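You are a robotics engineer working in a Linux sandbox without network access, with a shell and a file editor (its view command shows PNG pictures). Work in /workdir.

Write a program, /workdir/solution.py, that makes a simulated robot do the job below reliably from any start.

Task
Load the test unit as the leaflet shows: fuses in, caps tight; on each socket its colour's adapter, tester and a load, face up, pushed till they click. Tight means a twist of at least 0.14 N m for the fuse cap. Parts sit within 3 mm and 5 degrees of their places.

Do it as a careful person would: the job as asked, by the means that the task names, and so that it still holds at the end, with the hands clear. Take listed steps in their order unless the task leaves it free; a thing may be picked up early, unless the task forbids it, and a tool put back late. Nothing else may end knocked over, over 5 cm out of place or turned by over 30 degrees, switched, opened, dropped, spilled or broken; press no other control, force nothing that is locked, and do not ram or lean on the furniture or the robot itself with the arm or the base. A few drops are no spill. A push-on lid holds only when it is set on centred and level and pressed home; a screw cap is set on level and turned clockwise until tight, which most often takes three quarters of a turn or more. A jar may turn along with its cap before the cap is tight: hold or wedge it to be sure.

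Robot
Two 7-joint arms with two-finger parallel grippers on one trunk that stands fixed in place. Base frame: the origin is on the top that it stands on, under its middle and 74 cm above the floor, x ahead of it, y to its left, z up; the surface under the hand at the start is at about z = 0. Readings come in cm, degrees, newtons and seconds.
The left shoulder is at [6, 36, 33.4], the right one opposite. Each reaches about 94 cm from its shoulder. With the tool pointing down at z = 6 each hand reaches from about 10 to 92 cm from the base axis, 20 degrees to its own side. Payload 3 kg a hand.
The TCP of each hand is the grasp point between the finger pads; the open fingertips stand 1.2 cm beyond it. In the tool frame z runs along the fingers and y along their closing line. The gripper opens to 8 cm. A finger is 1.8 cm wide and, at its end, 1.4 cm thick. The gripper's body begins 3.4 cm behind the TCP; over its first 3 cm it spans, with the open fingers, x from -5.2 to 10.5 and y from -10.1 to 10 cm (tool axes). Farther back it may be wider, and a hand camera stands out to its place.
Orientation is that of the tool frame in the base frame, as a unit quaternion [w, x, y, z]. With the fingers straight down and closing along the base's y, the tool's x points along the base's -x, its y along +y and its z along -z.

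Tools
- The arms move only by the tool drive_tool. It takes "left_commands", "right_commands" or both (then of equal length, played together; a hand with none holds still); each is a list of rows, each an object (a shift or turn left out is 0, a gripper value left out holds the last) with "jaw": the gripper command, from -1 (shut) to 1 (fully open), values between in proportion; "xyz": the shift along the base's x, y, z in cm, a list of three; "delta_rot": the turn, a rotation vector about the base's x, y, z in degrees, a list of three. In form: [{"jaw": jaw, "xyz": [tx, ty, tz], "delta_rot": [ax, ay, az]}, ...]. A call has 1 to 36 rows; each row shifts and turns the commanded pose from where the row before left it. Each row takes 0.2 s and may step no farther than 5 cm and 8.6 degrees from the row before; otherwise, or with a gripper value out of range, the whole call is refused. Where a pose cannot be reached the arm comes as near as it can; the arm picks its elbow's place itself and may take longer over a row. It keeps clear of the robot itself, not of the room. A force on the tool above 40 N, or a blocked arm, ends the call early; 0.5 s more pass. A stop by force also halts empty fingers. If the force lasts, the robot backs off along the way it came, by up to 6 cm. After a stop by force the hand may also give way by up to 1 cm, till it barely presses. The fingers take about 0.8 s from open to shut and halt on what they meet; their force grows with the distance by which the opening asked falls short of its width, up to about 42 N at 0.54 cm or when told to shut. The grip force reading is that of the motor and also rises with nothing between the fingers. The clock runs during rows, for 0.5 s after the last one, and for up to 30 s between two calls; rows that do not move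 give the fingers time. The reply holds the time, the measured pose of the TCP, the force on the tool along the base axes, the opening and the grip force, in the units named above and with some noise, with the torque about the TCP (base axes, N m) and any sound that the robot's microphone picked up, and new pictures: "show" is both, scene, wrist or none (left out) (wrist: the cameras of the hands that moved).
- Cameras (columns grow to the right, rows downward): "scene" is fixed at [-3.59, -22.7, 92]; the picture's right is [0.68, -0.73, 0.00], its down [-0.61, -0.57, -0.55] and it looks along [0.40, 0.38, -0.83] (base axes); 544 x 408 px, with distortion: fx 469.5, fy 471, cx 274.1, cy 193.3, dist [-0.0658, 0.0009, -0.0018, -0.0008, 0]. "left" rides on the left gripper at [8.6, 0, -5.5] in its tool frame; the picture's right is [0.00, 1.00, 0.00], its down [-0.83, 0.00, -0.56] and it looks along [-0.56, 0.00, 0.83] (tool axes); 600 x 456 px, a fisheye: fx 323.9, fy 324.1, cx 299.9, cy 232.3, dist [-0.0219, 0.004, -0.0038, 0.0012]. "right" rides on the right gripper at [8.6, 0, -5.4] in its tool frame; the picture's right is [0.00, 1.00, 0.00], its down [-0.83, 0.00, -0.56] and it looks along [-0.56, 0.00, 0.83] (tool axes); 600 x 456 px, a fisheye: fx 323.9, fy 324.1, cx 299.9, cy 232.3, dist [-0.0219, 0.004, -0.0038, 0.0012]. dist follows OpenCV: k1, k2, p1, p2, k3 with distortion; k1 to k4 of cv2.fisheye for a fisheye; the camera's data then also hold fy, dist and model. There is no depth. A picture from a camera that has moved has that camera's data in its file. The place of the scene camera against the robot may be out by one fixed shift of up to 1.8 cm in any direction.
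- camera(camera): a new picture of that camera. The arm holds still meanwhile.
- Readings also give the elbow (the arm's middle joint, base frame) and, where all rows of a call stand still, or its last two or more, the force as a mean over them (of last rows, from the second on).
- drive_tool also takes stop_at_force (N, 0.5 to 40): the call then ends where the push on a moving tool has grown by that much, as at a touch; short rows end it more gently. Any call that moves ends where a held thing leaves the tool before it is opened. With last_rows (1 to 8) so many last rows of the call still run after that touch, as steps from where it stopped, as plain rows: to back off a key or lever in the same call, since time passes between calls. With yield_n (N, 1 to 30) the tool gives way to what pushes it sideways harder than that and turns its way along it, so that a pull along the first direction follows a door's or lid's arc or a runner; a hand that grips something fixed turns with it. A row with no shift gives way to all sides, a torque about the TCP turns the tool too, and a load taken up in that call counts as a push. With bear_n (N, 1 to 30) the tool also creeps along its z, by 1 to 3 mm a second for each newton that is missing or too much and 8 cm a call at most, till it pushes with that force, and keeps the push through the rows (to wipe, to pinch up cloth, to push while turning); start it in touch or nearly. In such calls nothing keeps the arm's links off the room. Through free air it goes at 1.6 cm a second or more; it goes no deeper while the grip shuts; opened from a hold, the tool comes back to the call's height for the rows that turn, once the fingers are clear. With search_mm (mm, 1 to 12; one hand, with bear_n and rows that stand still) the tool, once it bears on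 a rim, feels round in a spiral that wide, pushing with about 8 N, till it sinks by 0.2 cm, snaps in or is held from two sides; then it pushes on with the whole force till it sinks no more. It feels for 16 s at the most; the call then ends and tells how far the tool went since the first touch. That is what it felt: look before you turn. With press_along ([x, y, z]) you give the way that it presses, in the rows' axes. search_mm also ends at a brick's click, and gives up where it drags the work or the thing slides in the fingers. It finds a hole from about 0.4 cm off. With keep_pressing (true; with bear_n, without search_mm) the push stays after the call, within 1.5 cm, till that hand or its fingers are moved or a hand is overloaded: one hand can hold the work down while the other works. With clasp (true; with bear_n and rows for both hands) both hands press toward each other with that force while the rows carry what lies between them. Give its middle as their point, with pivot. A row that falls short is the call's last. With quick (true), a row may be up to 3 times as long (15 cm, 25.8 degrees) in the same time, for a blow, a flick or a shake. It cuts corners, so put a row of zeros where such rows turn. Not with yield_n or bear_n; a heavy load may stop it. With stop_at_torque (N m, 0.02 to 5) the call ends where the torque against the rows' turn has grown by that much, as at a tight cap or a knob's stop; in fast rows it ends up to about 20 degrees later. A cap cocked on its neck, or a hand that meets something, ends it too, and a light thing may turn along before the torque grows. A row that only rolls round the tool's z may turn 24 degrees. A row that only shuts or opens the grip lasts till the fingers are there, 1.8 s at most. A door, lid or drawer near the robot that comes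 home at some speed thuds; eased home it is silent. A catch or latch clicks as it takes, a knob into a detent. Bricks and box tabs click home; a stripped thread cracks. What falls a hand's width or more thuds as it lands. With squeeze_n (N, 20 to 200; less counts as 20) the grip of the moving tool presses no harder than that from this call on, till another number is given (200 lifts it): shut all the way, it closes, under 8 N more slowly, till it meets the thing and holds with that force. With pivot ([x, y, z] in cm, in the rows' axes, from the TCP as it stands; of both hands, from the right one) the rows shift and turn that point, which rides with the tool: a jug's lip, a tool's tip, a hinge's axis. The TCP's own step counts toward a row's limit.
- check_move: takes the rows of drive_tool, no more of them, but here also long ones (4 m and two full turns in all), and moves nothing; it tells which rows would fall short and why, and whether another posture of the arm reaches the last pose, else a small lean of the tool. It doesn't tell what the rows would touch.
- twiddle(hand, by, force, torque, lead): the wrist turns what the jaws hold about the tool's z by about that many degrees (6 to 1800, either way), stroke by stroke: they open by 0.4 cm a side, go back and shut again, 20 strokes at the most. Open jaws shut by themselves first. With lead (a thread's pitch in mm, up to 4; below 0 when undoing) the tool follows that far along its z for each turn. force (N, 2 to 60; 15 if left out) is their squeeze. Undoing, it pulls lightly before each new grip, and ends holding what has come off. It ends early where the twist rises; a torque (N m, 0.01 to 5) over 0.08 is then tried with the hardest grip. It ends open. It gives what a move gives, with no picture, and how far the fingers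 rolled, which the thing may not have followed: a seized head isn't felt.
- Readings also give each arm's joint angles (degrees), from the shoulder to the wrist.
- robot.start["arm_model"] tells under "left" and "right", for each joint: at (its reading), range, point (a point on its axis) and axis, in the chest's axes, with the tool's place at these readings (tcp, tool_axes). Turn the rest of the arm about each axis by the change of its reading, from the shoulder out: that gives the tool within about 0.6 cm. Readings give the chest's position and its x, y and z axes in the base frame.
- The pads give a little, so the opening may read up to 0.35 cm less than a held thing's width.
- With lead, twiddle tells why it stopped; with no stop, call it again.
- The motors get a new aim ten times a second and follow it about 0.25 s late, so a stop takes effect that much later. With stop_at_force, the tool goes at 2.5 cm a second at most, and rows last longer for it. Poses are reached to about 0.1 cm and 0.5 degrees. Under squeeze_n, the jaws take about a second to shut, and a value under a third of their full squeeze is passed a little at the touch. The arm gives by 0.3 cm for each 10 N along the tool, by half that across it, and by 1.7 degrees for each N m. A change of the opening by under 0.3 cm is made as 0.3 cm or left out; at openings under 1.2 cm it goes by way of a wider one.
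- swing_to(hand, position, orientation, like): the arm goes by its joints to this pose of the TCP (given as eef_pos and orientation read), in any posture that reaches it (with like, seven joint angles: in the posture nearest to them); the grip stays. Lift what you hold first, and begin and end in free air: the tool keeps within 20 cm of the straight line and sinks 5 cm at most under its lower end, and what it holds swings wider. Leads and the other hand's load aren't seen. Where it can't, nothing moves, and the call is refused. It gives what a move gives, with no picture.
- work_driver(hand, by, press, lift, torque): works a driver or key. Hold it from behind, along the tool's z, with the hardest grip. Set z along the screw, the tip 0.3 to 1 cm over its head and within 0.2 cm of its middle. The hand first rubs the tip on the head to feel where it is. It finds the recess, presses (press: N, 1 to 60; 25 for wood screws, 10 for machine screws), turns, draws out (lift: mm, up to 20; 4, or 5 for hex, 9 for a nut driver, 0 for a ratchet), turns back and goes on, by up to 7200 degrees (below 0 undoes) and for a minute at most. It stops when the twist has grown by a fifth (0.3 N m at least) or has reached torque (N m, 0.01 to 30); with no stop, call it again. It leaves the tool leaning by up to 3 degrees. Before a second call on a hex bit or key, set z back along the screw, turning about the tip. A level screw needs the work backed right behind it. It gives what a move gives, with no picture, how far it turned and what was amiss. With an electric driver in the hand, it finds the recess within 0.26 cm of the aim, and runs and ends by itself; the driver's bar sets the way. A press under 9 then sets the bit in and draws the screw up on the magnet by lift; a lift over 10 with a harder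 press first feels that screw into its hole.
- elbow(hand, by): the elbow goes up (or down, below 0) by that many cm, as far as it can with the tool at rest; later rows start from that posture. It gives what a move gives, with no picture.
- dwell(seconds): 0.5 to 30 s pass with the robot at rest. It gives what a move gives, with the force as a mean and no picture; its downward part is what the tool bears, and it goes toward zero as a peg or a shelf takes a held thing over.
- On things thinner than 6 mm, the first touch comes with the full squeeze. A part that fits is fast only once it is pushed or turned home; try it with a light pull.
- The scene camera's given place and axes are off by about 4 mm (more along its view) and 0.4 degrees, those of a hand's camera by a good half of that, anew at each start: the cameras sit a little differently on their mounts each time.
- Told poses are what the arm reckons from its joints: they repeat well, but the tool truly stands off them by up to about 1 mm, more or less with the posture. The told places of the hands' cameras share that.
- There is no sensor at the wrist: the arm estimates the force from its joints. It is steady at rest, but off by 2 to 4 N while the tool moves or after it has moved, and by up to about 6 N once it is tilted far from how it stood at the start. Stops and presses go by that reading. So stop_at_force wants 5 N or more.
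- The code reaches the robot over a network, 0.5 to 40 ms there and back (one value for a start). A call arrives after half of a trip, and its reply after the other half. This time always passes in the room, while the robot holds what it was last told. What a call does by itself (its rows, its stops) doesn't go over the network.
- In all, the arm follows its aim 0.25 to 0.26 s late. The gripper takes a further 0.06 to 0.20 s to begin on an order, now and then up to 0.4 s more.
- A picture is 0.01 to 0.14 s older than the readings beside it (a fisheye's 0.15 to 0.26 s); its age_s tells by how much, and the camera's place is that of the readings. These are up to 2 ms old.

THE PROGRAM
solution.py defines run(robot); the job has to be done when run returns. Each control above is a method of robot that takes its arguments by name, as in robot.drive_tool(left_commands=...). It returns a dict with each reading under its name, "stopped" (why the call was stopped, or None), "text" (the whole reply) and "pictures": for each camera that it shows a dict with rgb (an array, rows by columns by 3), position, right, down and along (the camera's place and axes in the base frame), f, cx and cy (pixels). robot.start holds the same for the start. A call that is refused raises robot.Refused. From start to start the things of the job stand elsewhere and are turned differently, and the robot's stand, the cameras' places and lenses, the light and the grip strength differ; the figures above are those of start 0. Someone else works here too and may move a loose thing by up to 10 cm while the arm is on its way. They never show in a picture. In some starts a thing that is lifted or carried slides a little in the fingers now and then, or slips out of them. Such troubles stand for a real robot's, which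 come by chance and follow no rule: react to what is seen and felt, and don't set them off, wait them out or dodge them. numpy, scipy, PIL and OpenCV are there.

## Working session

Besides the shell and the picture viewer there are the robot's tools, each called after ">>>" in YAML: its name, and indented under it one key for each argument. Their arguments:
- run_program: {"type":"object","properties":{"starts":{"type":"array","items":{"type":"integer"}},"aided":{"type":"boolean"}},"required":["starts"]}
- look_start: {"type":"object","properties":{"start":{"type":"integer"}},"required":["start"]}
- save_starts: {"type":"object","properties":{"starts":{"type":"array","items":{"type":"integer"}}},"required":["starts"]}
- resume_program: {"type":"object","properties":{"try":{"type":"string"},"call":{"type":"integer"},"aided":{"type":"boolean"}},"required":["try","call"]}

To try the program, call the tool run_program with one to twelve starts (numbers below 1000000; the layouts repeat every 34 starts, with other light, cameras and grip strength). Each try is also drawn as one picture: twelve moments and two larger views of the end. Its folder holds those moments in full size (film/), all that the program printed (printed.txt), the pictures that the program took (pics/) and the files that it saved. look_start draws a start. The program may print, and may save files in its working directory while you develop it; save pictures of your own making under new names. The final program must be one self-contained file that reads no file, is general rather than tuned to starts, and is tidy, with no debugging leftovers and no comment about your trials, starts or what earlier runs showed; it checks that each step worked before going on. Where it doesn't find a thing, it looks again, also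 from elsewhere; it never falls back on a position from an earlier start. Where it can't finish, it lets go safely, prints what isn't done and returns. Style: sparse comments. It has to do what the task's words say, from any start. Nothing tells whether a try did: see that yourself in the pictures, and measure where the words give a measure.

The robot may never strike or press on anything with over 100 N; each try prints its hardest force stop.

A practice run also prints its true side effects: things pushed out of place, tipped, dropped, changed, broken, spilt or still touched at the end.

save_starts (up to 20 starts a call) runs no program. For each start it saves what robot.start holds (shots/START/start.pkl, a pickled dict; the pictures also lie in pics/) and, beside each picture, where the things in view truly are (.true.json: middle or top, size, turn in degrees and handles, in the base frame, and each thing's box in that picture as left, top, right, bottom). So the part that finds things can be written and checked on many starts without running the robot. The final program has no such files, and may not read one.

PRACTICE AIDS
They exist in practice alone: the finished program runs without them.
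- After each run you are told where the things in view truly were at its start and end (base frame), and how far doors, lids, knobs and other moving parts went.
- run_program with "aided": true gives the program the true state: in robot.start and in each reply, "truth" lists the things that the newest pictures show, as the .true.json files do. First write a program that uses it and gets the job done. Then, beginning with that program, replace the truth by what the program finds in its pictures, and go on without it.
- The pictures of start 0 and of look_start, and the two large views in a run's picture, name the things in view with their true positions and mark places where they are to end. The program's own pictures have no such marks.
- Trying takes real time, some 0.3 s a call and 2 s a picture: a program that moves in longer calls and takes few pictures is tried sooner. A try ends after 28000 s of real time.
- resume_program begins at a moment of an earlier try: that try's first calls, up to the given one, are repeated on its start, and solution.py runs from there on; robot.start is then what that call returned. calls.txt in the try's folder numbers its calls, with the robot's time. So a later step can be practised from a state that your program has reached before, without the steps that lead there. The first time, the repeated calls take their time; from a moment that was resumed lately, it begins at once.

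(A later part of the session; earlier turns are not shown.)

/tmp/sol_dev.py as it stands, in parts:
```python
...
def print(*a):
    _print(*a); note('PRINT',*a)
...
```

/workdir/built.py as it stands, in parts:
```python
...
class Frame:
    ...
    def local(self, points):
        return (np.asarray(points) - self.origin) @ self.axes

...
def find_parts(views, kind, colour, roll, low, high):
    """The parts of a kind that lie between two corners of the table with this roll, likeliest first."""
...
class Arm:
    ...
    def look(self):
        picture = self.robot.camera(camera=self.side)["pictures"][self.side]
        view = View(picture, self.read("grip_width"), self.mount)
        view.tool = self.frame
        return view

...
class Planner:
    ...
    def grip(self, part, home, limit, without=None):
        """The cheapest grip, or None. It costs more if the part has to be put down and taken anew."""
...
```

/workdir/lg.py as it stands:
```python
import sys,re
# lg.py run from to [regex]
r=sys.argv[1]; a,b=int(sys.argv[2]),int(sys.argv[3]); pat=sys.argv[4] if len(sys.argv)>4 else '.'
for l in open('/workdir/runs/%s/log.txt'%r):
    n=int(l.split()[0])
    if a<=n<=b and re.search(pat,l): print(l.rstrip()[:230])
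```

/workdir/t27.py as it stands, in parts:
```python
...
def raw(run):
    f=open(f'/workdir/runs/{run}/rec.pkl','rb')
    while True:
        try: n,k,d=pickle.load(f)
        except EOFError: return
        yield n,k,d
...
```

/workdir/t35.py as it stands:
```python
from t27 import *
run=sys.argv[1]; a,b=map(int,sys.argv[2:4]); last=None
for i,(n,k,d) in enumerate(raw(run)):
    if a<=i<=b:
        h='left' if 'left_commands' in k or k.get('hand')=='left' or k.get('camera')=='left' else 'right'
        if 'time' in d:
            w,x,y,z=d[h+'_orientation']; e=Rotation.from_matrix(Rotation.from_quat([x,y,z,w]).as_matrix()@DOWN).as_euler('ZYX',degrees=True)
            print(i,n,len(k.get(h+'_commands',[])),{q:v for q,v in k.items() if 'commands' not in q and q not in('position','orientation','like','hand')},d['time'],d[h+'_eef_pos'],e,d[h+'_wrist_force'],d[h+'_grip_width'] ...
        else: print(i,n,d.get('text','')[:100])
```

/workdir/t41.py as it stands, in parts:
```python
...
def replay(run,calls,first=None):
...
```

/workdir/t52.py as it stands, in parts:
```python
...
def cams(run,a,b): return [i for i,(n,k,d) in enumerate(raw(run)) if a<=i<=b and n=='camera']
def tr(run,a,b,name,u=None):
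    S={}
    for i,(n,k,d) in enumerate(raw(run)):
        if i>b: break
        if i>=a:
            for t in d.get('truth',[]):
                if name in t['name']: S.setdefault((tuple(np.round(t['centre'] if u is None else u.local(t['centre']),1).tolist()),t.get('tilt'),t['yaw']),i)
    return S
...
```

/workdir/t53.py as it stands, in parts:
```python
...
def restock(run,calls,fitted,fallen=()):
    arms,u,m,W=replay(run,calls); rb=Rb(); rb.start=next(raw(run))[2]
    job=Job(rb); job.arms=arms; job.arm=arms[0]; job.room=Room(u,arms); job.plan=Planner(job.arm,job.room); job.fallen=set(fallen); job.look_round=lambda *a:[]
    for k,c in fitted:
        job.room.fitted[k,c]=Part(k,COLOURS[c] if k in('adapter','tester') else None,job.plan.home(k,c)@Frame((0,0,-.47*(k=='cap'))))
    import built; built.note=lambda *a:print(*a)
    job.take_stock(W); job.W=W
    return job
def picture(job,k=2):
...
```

```bash
cd /workdir; python3 t35.py 042_start58 78 90 | cut -c1-250;  python3 - <<'E'
from t52 import *
for i,(n,k,d) in enumerate(raw('042_start58')):
    if i in (82,84): print(d['text'])
    if i>84: break
for i,(n,k,d) in enumerate(raw('036_start24')):
    if i in (82,84,86): print(d.get('text','')[:600])
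    if i>86: break
print(tr('042_start44',0,400,'fuse cap'))
E
python3 lg.py 036_start24 78 110; python3 t35.py 036_start24 81 92 | cut -c1-250; python3 t35.py 042_start60 80 86 | cut -c1-250;python3 t35.py 042_start60 134 140 | cut -c1-250; python3 t35.py 041_start26 82 88 | cut -c1-250
```

```text
78 camera taken
79 drive_tool 9 {} 133.8 [20.36, -20.43, 14.01] [62.38 45.07  0.06] [3.3, -2.7, 0.0] 8.01 [ 41.  -6.  12. 160.  -6.  71.  -5.] [8.48, -31.6, 65.71]  
80 camera taken
81 drive_tool 5 {} 136.4 [34.4, -19.0, 12.96] [29.75 64.91 -0.32] [1.6, -1.4, -0.5] 3.26 [ 32.  26.  -1. 123.   1.  96.   0.] [24.08, -25.01, 58.32]  
82 check_move right hand would fall short: row 2 (row 2: the arm would meet the robot's body; short by 0.4 cm and 
83 drive_tool 1 {} 138.1 [34.42, -18.98, 12.97] [29.83 64.92 -0.4 ] [1.0, -2.3, -0.5] 2.09 [ 32.  26.  -1. 123.   1.  96.   0.] [24.08, -25.01, 58.32]  
84 check_move right hand would fall short: row 2 (row 2: the arm would meet the robot's body; short by 0.4 cm and 
85 drive_tool 1 {} 139.8 [34.42, -18.98, 12.97] [29.83 64.92 -0.4 ] [1.0, -2.3, -0.5] 2.09 [ 32.  26.  -1. 123.   1.  96.   0.] [24.08, -25.01, 58.32]  
86 check_move right hand would fall short: row 2 (row 2: the arm would meet the robot's body; short by 0.4 cm and 
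87 drive_tool 1 {} 141.0 [34.42, -18.98, 12.97] [29.83 64.92 -0.4 ] [1.0, -2.2, -0.6] 2.09 [ 32.  26.  -1. 123.   1.  96.   0.] [24.08, -25.01, 58.32]  
88 check_move right hand would fall short: row 2 (row 2: the arm would meet the robot's body; short by 0.4 cm and 
89 drive_tool 6 {} 145.7 [26.35, -29.6, 13.94] [ 2.16 44.82 -0.47] [2.0, 1.7, -0.4] 7.96 [ 22.  -6. -10. 160.   6.  70.   6.] [11.1, -35.52, 65.7]  
90 camera taken
right hand would fall short: row 2 (row 2: the arm would meet the robot's body; short by 0.4 cm and 0.0 degrees; no clear posture reaches the last pose from here; it does with the tool turned by [-15.0, 26.0, 0.0] degrees about the base axes)
right hand would fall short: row 2 (row 2: the arm would meet the robot's body; short by 0.4 cm and 0.0 degrees; no clear posture reaches the last pose from here)
right hand would fall short: row 2 (row 2: the arm would meet the robot's body; short by 0.4 cm and 0.0 degrees; no clear posture reaches the last pose from here)
every row is in reach
taken
{((39.2, 9.8, 1.4), 0, -173.0): 0, ((28.4, 25.9, 1.4), 0, 107.0): 0, ((39.8, 56.1, 1.4), 0, 51.0): 0, ((39.1, 9.7, 11.9), 0, -173.0): 105, ((49.4, 31.3, 14.9), 0, -173.0): 106, ((49.7, 31.1, 12.6), 0, -173.0): 108, ((49.7, 31.2, 10.1), 0, -173.0): 109, ((49.8, 31.2, 9.9), 0, -173.0): 110, ((49.7, 31.3, 7.7), 0, -173.0): 111, ((49.7, 31.3, 7.7), 0, 109.0): 116, ((49.7, 31.3, 7.6), 0, 41.0): 120, ((49.7, 31.3, 7.6), 0, -17.0): 124, ((49.7, 31.3, 7.6), 0, -95.0): 128, ((49.7, 31.3, 7.5), 0, -163.0): 132, ((49.7, 31.3, 7.5), 0, 139.0): 136, ((49.7, 31.3, 7.5), 0, 138.0): 137, ((49.7, 31.3, 7.5), 0, 60.0): 140, ((49.7, 31.3, 7.5), 0, -8.0): 144, ((49.7, 31.3, 7.4), 0, -66.0): 148, ((49.7, 31.3, 7.4), 0, -144.0): 152, ((49.7, 31.3, 7.4), 0, 147.0): 156, ((49.7, 31.3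, 7.3), 0, 89.0): 160, ((49.7, 31.3, 7.3), 0, 11.0): 164, ((49.7, 31.3, 7.3), 0, -57.0): 168, ((49.7, 31.3, 7.3), 0, -115.0): 172, ((49.7, 31.3, 7.3), 0, -116.0): 173, ((49.7, 31.3, 7.2), 0, -173.0): 176, ((30.3, 25.9, 11.8), 0, 107.0): 197, ((50.5, 23.7, 14.8), 0, 106.0): 198, ((49.7, 23.8, 12.6), 0, 106.0): 200, ((49.7, 23.8, 10.1), 0, 106.0): 201, ((49.7, 23.8, 9.8), 0, 106.0): 202, ((49.7, 23.8, 7.7), 0, 106.0): 203, ((49.7, 23.8, 7.7), 0, 28.0): 208, ((49.7, 23.8, 7.7), 0, 27.0): 209, ((49.7, 23.8, 7.6), 0, -41.0): 212, ((49.7, 23.8, 7.6), 0, -42.0): 213, ((49.7, 23.8, 7.6), 0, -99.0): 216, ((49.7, 23.8, 7.6), 0, -100.0): 217, ((49.7, 23.8, 7.6), 0, -178.0): 220, ((49.7, 23.8, 7.5), 0, 114.0): 224, ((49.7, 23.8, 7.5), 0, 56.0): 228, ((49.7, 23.8, 7.5), 0, -22.0): 232, ((49.7, 23.8, 7.5), 0, -89.0): 236, ((49.7, 23.8, 7.5), 0, -90.0): 237, ((49.7, 23.8, 7.4), 0, -148.0): 240, ((49.7, 23.8, 7.4), 0, 134.0): 244, ((49.7, 23.8, 7.4), 0, 67.0): 248, ((49.7, 23.8, 7.3), 0, 9.0): 252, ((49.7, 23.8, 7.3), 0, -69.0): 256, ((49.7, 23.8, 7.3), 0, -136.0): 260, ((49.7, 23.8, 7.3), 0, 166.0): 264, ((49.7, 23.8, 7.2), 0, 106.0): 268, ((39.8, 56.2, 1.4), 0, 51.0): 284, ((39.7, 56.2, 11.9), 0, 51.0): 285, ((49.4, 16.3, 15.0), 0, 6.0): 286, ((49.7, 16.3, 12.6), 0, 6.0): 288, ((49.7, 16.4, 10.1), 0, 6.0): 289, ((49.8, 16.3, 9.8), 0, 6.0): 290, ((49.7, 16.3, 7.7), 0, 7.0): 291, ((49.7, 16.3, 7.7), 0, 6.0): 295, ((49.7, 16.3, 7.7), 0, -72.0): 296, ((49.7, 16.3, 7.6), 0, -140.0): 300, ((49.7, 16.3, 7.6), 0, 162.0): 304, ((49.7, 16.3, 7.6), 0, 84.0): 308, ((49.7, 16.3, 7.5), 0, 16.0): 312, ((49.7, 16.3, 7.5), 0, -42.0): 316, ((49.7, 16.3, 7.5), 0, -120.0): 320, ((49.7, 16.3, 7.5), 0, 172.0): 324, ((49.7, 16.3, 7.5), 0, 173.0): 327, ((49.7, 16.3, 7.4), 0, 115.0): 328, ((49.7, 16.3, 7.4),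 0, 36.0): 332, ((49.7, 16.3, 7.4), 0, -32.0): 336, ((49.7, 16.3, 7.3), 0, -90.0): 340, ((49.7, 16.3, 7.3), 0, -168.0): 344, ((49.7, 16.3, 7.3), 0, 124.0): 348, ((49.7, 16.3, 7.3), 0, 66.0): 352, ((49.7, 16.3, 7.2), 0, 6.0): 356}
80 130 low 2 0.80 [0.01 0.03 0.08] -0.14
80 130 pick fuse [-29.82 -9.86] 14.21 [0.43 0.25 2.88 30 65 0] 2.20 False
82 132 unreachable [15.67 -29.66 2.96 29.9 65 0]
82 132 pick fuse [-29.82 -9.86] 14.41 [0.43 0.25 2.3 30 60 0] 2.20 False
86 140 low 1 0.83 [-0.04 0.01 0] -0.00
89 145 shut 0.94 0.39 2.36
92 149 put fuse [-11 4.5] 89.90
96 155 pick fuse [-11 4.5] 0.93 [0 -0 3.4 -45 0 0] 2.50 True
100 161 low 1 0.97 [-0.1 0.06 0] -0.02
103 165 shut 0.94 -0.07 3.44
106 168 sight 1.00 [-0.06 0.07 -0.05] 0.12
110 174 at fuse [-0 0.02 0.57]
81 drive_tool 5 {} 131.6 [34.41, -18.93, 12.94] [30.31 65.09  0.5 ] [0.6, -0.8, 0.5] 2.45 [ 46.  27. -16. 123.   5.  97.  -5.] [22.41, -22.1, 58.01]  
82 check_move right hand would fall short: row 2 (row 2: the arm would meet the robot's body; short by 0.4 cm and 
83 drive_tool 1 {} 133.2 [31.59, -20.42, 12.98] [30.41 60.31  0.65] [1.4, -1.8, 0.5] 2.11 [ 47.  20. -16. 133.   5.  89.  -4.] [19.99, -24.4, 60.5]  
84 check_move every row is in reach
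85 drive_tool 4 {'stop_at_force': 12} 139.6 [21.12, -26.54, 5.91] [30.41 60.31  0.65] [2.7, -0.5, 1.4] 2.11 [ 49.  20. -16. 153.   7.  69.  -5.] [19.48, -23.89, 60.48]  
86 camera taken
87 drive_tool 1 {} 140.3 [20.58, -26.8, 5.75] [29.72 59.97  0.02] [2.7, 0.4, 1.6] 2.11 [ 49.  19. -16. 154.   7.  68.  -5.] [19.38, -23.88, 60.61]  
88 drive_tool 3 {'stop_at_force': 9} 143.7 [15.63, -29.7, 2.44] [29.72 59.97  0.02] [0.2, -1.5, 2.6] 2.11 [ 48.  24. -13. 162.  10.  56.  -7.] [20.69, -22.21, 59.11]  
89 drive_tool 1 {'squeeze_n': 30} 145.0 [15.63, -29.7, 2.43] [29.72 59.97  0.02] [0.1, -1.6, 2.8] 0.94 [ 49.  24. -13. 162.  10.  56.  -7.] [20.69, -22.21, 59.11]  
90 drive_tool 5 {} 146.6 [31.46, -20.54, 13.0] [29.88 59.86  0.08] [-0.3, -1.3, 0.3] 0.94 [ 49.  19. -18. 133.   5.  89.  -4.] [19.61, -24.28, 60.7]  
91 drive_tool 9 {} 149.0 [33.99, 3.3, 12.97] [89.8  59.87 -0.68] [0.1, -1.1, -0.2] 0.94 [ 67.  39.  -3.  98. -21.  99. -18.] [16.6, -11.99, 52.8]  
92 check_move every row is in reach
80 drive_tool 8 {} 153.3 [45.63, 8.79, 13.07] [0.23 0.11 0.11] [-1.4, -0.4, 1.0] 6.08 [ 36.  10.  -2. 141.   0.  30.  34.] [16.9, 28.3, 63.2]  
81 check_move every row is in reach
82 drive_tool 3 {'stop_at_force': 9} 156.5 [45.65, 8.73, 7.02] [0.   0.23 0.11] [-0.1, -2.8, 0.4] 6.08 [ 39.  19.  -4. 140.   3.  21.  32.] [20.42, 25.21, 60.71]  
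83 drive_tool 2 {'stop_at_force': 7} 157.9 [45.69, 8.78, 5.32] [-0.11 -0.34  0.  ] [-1.9, -0.3, 1.1] 6.08 [ 38.  22.  -3. 140.   4.  18.  32.] [21.42, 24.4, 59.8]  
84 drive_tool 3 {'stop_at_force': 5} 159.3 [45.71, 8.75, 5.0] [ 0.   -0.34  0.  ] [-2.0, -0.5, 0.6] 6.08 [ 38.  22.  -3. 140.   4.  18.  32.] [21.58, 24.18, 59.59] ft hand): the force on the tool changed by as much 
85 drive_tool 8 {} 161.4 [42.66, 8.74, 5.02] [0.   0.11 0.23] [-0.2, -1.1, -0.2] 6.08 [ 40.  20.  -3. 144.   3.  16.  34.] [20.3, 24.41, 60.41]  
86 drive_tool 2 {} 162.3 [42.66, 8.74, 13.07] [0.   0.   0.23] [1.0, 0.1, -0.1] 6.08 [ 41.   6.  -4. 146.   1.  28.  36.] [15.2, 28.8, 63.9]  
134 drive_tool 8 {} 273.1 [45.7, 8.71, 13.01] [ 0.12 -0.23 -0.23] [0.6, 1.0, 0.1] 6.08 [ 38.  10.  -3. 141.   1.  29.  34.] [16.8, 28.2, 63.2]  
135 check_move every row is in reach
136 drive_tool 3 {'stop_at_force': 9} 276.3 [45.65, 8.77, 7.0] [-0.23 -0.12 -0.23] [-0.9, -1.3, 0.8] 6.08 [ 37.  19.  -2. 141.   2.  20.  33.] [20.5, 25.38, 60.69]  
137 drive_tool 2 {'stop_at_force': 7} 277.6 [45.7, 8.72, 5.3] [0.34 0.34 0.12] [-1.0, -1.3, -0.8] 6.08 [ 37.  22.  -2. 140.   3.  19.  33.] [21.59, 24.61, 59.7]  
138 drive_tool 3 {'stop_at_force': 5} 278.9 [45.67, 8.74, 5.02] [-0.23 -0.11 -0.11] [-0.3, -0.8, 0.1] 6.08 [ 37.  22.  -2. 140.   2.  18.  32.] [21.79, 24.5, 59.6] ft hand): the force on the tool changed by as much 
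139 drive_tool 8 {} 281.0 [42.61, 8.73, 4.99] [-0.23 -0.11 -0.11] [-1.3, -0.9, -0.1] 6.08 [ 39.  20.  -2. 144.   2.  16.  35.] [20.48, 24.59, 60.4]  
140 drive_tool 2 {} 281.9 [42.59, 8.75, 13.04] [-0.23 -0.23 -0.23] [1.0, -0.7, 0.5] 6.08 [ 39.   6.  -3. 146.   1.  27.  36.] [15.2, 28.89, 63.9]  
82 drive_tool 8 {} 134.5 [45.81, 8.64, 13.08] [ 0.34 -0.23 -0.12] [1.1, -0.2, -0.9] 6.1 [ 15.  10.  18. 141.  -7.  29.  40.] [18.09, 30.0, 63.11]  
83 check_move every row is in reach
84 drive_tool 3 {'stop_at_force': 9} 137.6 [45.8, 8.58, 7.06] [ 0.   -0.23 -0.11] [-0.2, -0.2, 1.0] 6.1 [ 18.  20.  14. 140. -13.  21.  44.] [22.62, 28.4, 60.48]  
85 drive_tool 2 {'stop_at_force': 7} 139.0 [45.77, 8.63, 5.27] [ 0.11 -0.11 -0.11] [0.3, 0.3, 0.6] 6.1 [ 19.  22.  13. 139. -15.  19.  45.] [23.8, 27.81, 59.51]  
86 drive_tool 3 {'stop_at_force': 5} 140.5 [45.8, 8.55, 5.03] [0.   0.   0.46] [0.2, 1.4, 1.1] 6.1 [ 20.  23.  12. 139. -16.  20.  46.] [24.0, 27.63, 59.4] ft hand): the force on the tool changed by as much 
87 drive_tool 8 {} 142.6 [42.81, 8.63, 5.02] [-0.34  0.35  0.46] [-1.8, -1.0, -0.1] 6.1 [ 21.  21.  13. 143. -15.  18.  48.] [22.72, 27.6, 60.21]  
88 drive_tool 2 {} 143.5 [42.78, 8.64, 13.0] [-0.34  0.34  0.34] [-0.3, -0.7, -1.1] 6.1 [ 16.   7.  20. 145.  -5.  29.  40.] [16.4, 30.0, 63.79]  
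```

```bash
cd /workdir; grep -h -E 'pick cap|stock' runs/0*_start10/log.txt runs/042_start44/log.txt; python3 t35.py 042_start44 368 374 | cut -c1-250; python3 t35.py 042_start62 725 733 | cut -c1-250; python3 t35.py 042_start41 596 606 | cut -c1-250; python3 lg.py 042_start41 650 900 'PRINT|stock|pick|put|adapter'; cat > t59.py <<'E'
from t53 import *
ims=[]
for run in('042_start44','042_start65','042_start62'):
    job=restock(run,(0,21),[]); ims.append(picture(job,1.5))
    if run[-2:]=='44':
        for p in job.room.loose:
            if p.kind=='cap': print(p.middle,p.score,job.plan.grip(p,None,999))
cv2.imwrite('v/a.png',np.hstack(ims))
E
python3 t59.py
```

```text
21 30 stock 20 {}
102 160 pick cap [-5.16 36.24] 1.00 [0 0 2.4 45 0 0] 4.30 True
188 278 pick cap [-16.68 5.91] 1.25 [0 0 2.4 0 15 0] 4.30 True
277 391 pick cap [-5.89 -10.26] 1.06 [0 0 2.4 0 0 0] 4.30 True
362 503 pick cap [15.82 25.51] 10.87 [0 0 2.43 -60 -15 -15] 4.20 False
378 533 pick cap [-11 -1.5] 0.73 [0 0 2.4 0 0 0] 4.30 True
584 813 stock 9 {}
21 30 stock 20 {}  0.54
96 157 pick cap [-5.88 -10.25] 1.06 [0 0 2.4 0 0 0] 4.30 True 0
189 285 pick cap [-16.63 5.93] 1.29 [0 0 2.4 0 15 0] 4.30 True 0
277 400 pick cap [-5.16 36.14] 1.09 [0 0 2.4 45 0 0] 4.30 True 0
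368 drive_tool 2 {} 524.5 [49.88, 16.2, 15.98] [ 0.11 -0.34 -0.11] [-1.8, 0.6, -0.4] 3.69 [ 18.   5.   6. 141.  -1.  33.  25.] [16.3, 31.71, 64.12]  
369 camera taken
370 drive_tool 20 {} 533.5 [13.96, -13.12, 20.01] [-86.86  30.61   0.1 ] [-1.0, 0.6, -1.7] 7.98 [ 50.  22.  35. 111. -13.  82.   5.] [14.21, 19.0, 59.99]  
371 swing_to 
372 drive_tool 9 {} 534.2 [13.99, -13.12, 20.01] [-86.82  30.59  -0.06] [-0.9, 0.6, -1.7] 7.98 [ 50.  22.  35. 111. -13.  82.   5.] [14.21, 19.0, 59.99]  
373 swing_to 0 {} 535.6 [13.99, -13.09, 20.01] [-86.82  30.59  -0.06] [-1.0, 1.3, -0.8] 7.98 [ 74.  19.   9. 111.  -5.  81.  -2.] [9.9, 18.4, 60.58]  
374 drive_tool 9 {} 536.4 [14.0, -13.1, 19.98] [-86.73  30.61  -0.03] [-1.2, 0.6, -1.0] 7.98 [ 73.  19.   9. 111.  -5.  81.  -2.] [9.9, 18.4, 60.58]  
725 camera taken
726 drive_tool 10 {} 1057.1 [33.43, -12.53, 13.16] [-18.06  -0.15  -0.21] [0.9, 1.4, 0.1] 3.75 [ 42.  20.  19. 126. -11.  35.  50.] [17.91, 21.89, 60.41]  
727 check_move every row is in reach
728 drive_tool 3 {'stop_at_force': 12} 1061.5 [33.38, -12.6, 5.88] [-18.06  -0.15  -0.21] [1.2, 2.0, 0.2] 3.75 [ 45.  30.  15. 124. -16.  27.  54.] [20.61, 18.7, 56.92]  
729 camera taken
730 drive_tool 1 {} 1062.3 [33.0, -12.44, 5.41] [-18.06  -0.15  -0.21] [1.8, 1.1, -0.1] 3.75 [ 45.  30.  14. 125. -16.  26.  54.] [20.58, 18.51, 56.81]  
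731 drive_tool 2 {'stop_at_force': 9} 1064.2 [33.11, -12.36, 3.3] [-18.3   -0.43  -0.51] [0.8, 1.7, 0.9] 3.75 [ 46.  33.  13. 124. -18.  24.  55.] [21.3, 17.61, 55.61] ft hand): the force on the tool changed by as much 
732 drive_tool 3 {} 1065.3 [33.11, -12.4, 12.99] [-17.95  -0.24  -0.08] [0.9, 0.1, -0.4] 3.75 [ 42.  20.  18. 126. -11.  35.  50.] [17.7, 21.9, 60.52]  
733 drive_tool 8 {} 1067.5 [45.46, -7.06, 23.96] [30.13 19.63  0.16] [0.1, 1.2, -0.3] 7.97 [ 29.  16.  15. 112.  17.  60.  63.] [19.21, 26.4, 61.69]  
596 drive_tool 5 {} 882.1 [39.48, -16.26, 6.21] [-0.11  0.11 -0.  ] [-1.3, -0.7, -1.6] 4.37 [ 30.  11.   0. 157.  -0.  12.  31.] [18.19, -28.87, 62.8]  
597 drive_tool 2 {'stop_at_force': 10} 883.8 [39.48, -16.23, 3.7] [-0.11  0.11 -0.  ] [-0.8, -0.4, -0.3] 4.37 [ 30.  16.   0. 156.  -1.   8.  31.] [20.6, -27.49, 61.4]  
598 drive_tool 2 {} 884.8 [39.79, -16.23, 3.71] [-0.11  0.11 -0.  ] [-1.2, -0.5, -1.0] 4.37 [ 30.  17.   0. 156.  -0.   8.  31.] [20.71, -27.5, 61.3]  
599 drive_tool 6 {'stop_at_force': 9} 886.5 [40.79, -16.22, 3.84] [-0.11 -0.   -0.11] [-4.4, -1.5, 0.4] 4.33 [ 29.  17.   0. 154.  -1.   9.  30.] [20.91, -27.61, 61.2]  
600 drive_tool 8 {'bear_n': 25, 'press_along': [0.9999999905861966, 0.00013721372612726779, 0.0]} 888.6 [40.84, -16.24, 3.82] [ 0.34  0.57 -0.23] [-24.6, 0.7, 8.7] 4.33 [ 29.  17.   1. 154.  -0.  10.  30.] [21.01, -27.69, 61.19]  
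601 drive_tool 8 {'bear_n': 30, 'press_along': [0.9999999905861966, 0.00013721372612726779, 0.0]} 890.7 [41.08, -16.23, 3.74] [ 0.23  0.69 -0.46] [-27.8, -1.3, 6.8] 4.37 [ 29.  17.   0. 153.  -1.  10.  30.] [21.09, -27.59, 61.08]  
602 drive_tool 8 {'stop_at_force': 12} 891.7 [41.08, -16.23, 3.73] [ 0.34  0.57 -0.34] [-0.7, 0.1, -1.6] 4.33 [ 29.  17.   0. 153.  -1.  10.  30.] [21.09, -27.59, 61.08] ght hand): the force on the tool changed by as muc 
603 drive_tool 1 {} 892.6 [41.06, -16.25, 3.73] [-0.23 -0.23  0.23] [-0.2, -0.6, -1.9] 5.34 [ 29.  17.   0. 154.  -0.   8.  30.] [21.09, -27.59, 61.08]  
604 drive_tool 2 {} 893.7 [41.12, -16.22, 12.99] [-0.23 -0.34  0.23] [-0.4, -0.3, -1.4] 5.34 [ 28.  -1.   1. 156.   0.  24.  30.] [12.89, -32.12, 65.11]  
605 drive_tool 2 {} 894.6 [44.71, -16.09, 12.47] [-0.23 -0.34  0.34] [-1.9, -0.8, -0.6] 5.34 [ 27.   4.   0. 150.   0.  25.  27.] [15.48, -31.11, 64.31]  
606 camera taken
650 960 stock 10 {}  0.58
650 960 pick blue tester [-9.9 -15.95] 1.17 [-3.5 0 0.71 0 8 0] 3.90 True 0
660 994 put blue tester [-29.62 11.87] 29.84
664 1000 pick blue adapter [-16.55 26.46] 7.59 [-1.7 0 0.5 90 0 0] 8 False 0
674 1015 put blue adapter [-10.33 -1.75] 29.84
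678 1020 pick blue adapter [-12.5 -3] 1.06 [-3.3 0 0.5 0 8 0] 5.90 True 0
694 1042 probe blue adapter [0 0] [0.57 -0.04 -0.01] None
695 1044 at blue adapter [0.04 -0.05 -0.04] snap
700 1048 pick yellow adapter [-4.09 3.79] 6.38 [-4.1 0 1 0 -15 0] 5.20 True 0
714 1071 put yellow adapter [-10.33 1.75] -30.16
718 1078 pick yellow adapter [-12.5 3] 0.94 [-3.3 0 0.5 0 0 0] 5.90 True 0
734 1098 probe yellow adapter [0 0] [0.73 -0.08 -0.04] None
735 1100 at yellow adapter [-0.2 -0.11 -0.03] snap
740 1105 pick yellow tester [-30.44 19.59] 0.98 [-3.5 0 0.6 0 0 0] 3.90 True 0
761 1132 pick green tester [-14.57 -23.14] 1.24 [-3.5 0 0.79 0 15 0] 3.90 True 0
783 1160 pick blue tester [-32 10.5] 1.32 [-3.5 0 0.71 0 8 0] 3.90 True 0
807 1193 pick red tester [-25.46 -29.42] 8.62 [-2.15 0 0.9 -90 35 0] 8 False 0
819 1219 put red tester [-12.63 12.88] 59.84
823 1224 pick red tester [-14 10.5] 2.75 [-3.5 0 1.1 0 0 0] 3.90 True 0
844 1253 pick load [5.39 -29.95] 1.00 [-2.4 0 0.5 0 0 0] 4.30 True 0
890 1314 pick load [-23.6 -24.14] 2.84 [-1.7 0 1 0 35 0] 4.30 True 0
900 1330 PRINT yellow channel, load: the load slipped out
stock 20 {}  0.5368623733520508
[39.12  9.75  1.49] 0.998939573764801 Grip(cost=np.float64(1.23930643029513), hold=array([0. , 0. , 2.4, 0. , 0. , 0. ]), opening=4.3, direct=True)
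[28.36 25.92  1.51] 0.9957941174507141 Grip(cost=np.float64(1.3490078478090997), hold=array([ 0. ,  0. ,  2.4,  0. , 15. ,  0. ]), opening=4.3, direct=True)
[39.82 56.14  1.48] 0.9830291867256165 Grip(cost=np.float64(1.0973908915560833), hold=array([ 0. ,  0. ,  2.4, 45. ,  0. ,  0. ]), opening=4.3, direct=True)
[ 0.54 -5.74  1.42] 0.5368623733520508 Grip(cost=np.float64(60.597532553924225), hold=array([  0.13,  -0.48,   2.43, 105.  , -15.  , -15.  ]), opening=4.2, direct=False)
stock 20 {}  0.6839143947167152
stock 20 {}  0.7650328874588013
```

View /workdir/v/a.png

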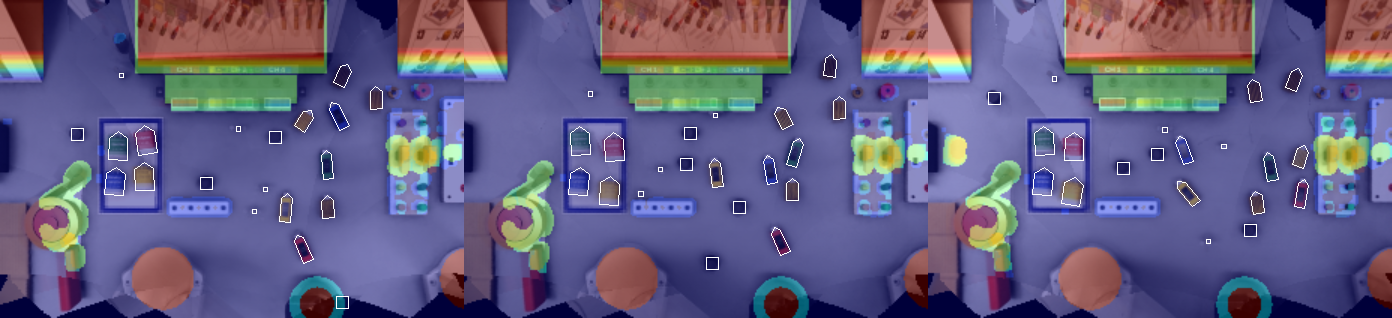

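```bash
cd /workdir; cat > t60.py <<'E'
from t53 import *
run='042_start41'; arms,u,m,W=replay(run,(0,21))
for k,v in tr(run,590,712,'adapter',u).items():
    if abs(k[0][1]-3.75)<2 and k[0][0]>-9: print(k,v)
run='042_start65'; arms,u,m,W=replay(run,(0,21))
for k,v in tr(run,558,610,'adapter',u).items():
    if k[0][1]>24: print(k,v)
run='042_start44'; arms,u,m,W=replay(run,(0,21))
for p in find_parts(W,'cap',None,0,*(u.origin[:2]+((-46,-48),(22,48))))[:8]: print('%.2f'%p.score,u.local(p.middle))
for p in find_parts(W,'cap',None,0,*(u.origin[:2]+((10,20),(22,32))))[:3]: print('local %.2f'%p.score,u.local(p.middle))
A=look(run,cams(run,0,21)[3:],(15.8,25.5,1.4),6,220); B=look('042_start41',[595,606]+cams('042_start41',607,624)[2:6],(-2,3.75,3),6,220)
cv2.imwrite('v/a.png',np.vstack([np.hstack(A[:6]),np.hstack(B)]))
E
python3 t60.py; grep -h "^[0-9]* [0-9]* stock 20" runs/04[12]*/log.txt runs/036*/log.txt | awk '{print $NF}' | sort -n | tr '\n' ' '
```

```text
((5.8, 3.7, 11.9), 90, -91.0) 594
((-3.9, 3.5, 5.7), 90, -91.0) 596
((-3.9, 3.5, 3.2), 90, -91.0) 597
((-3.6, 3.5, 3.2), 90, -91.0) 598
((-3.0, 3.7, 2.3), 107, -90.0) 599
((-3.0, 3.6, 2.3), 107, -90.0) 600
((-5.0, 3.5, 11.4), 77, -86.0) 709
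((4.6, 3.7, 10.9), 77, -91.0) 710
1.00 [ -5.88 -10.25   1.49]
1.00 [-16.63   5.93   1.51]
0.98 [-5.16 36.14  1.48]
0.54 [-44.46 -25.72   1.42]
0.48 [-18.71  40.54   1.4 ]
0.43 [-40.19 -19.11   1.4 ]
0.43 [-45.31 -14.23   1.38]
0.35 [-12.69 -22.41   1.44]
local 0.57 [15.77 25.41  1.5 ]
local 0.35 [10.49 21.02  1.51]
local 0.13 [22.02 21.16  1.44]
0.54 0.57 0.58 0.60 0.60 0.60 0.60 0.60 0.60 0.61 0.61 0.61 0.62 0.62 0.62 0.62 0.65 0.65 0.65 0.66 0.67 0.67 0.68 0.68 0.68 0.70 0.70 0.72 0.73 0.73 0.74 0.76 0.77 0.77 0.78 0.81 
```

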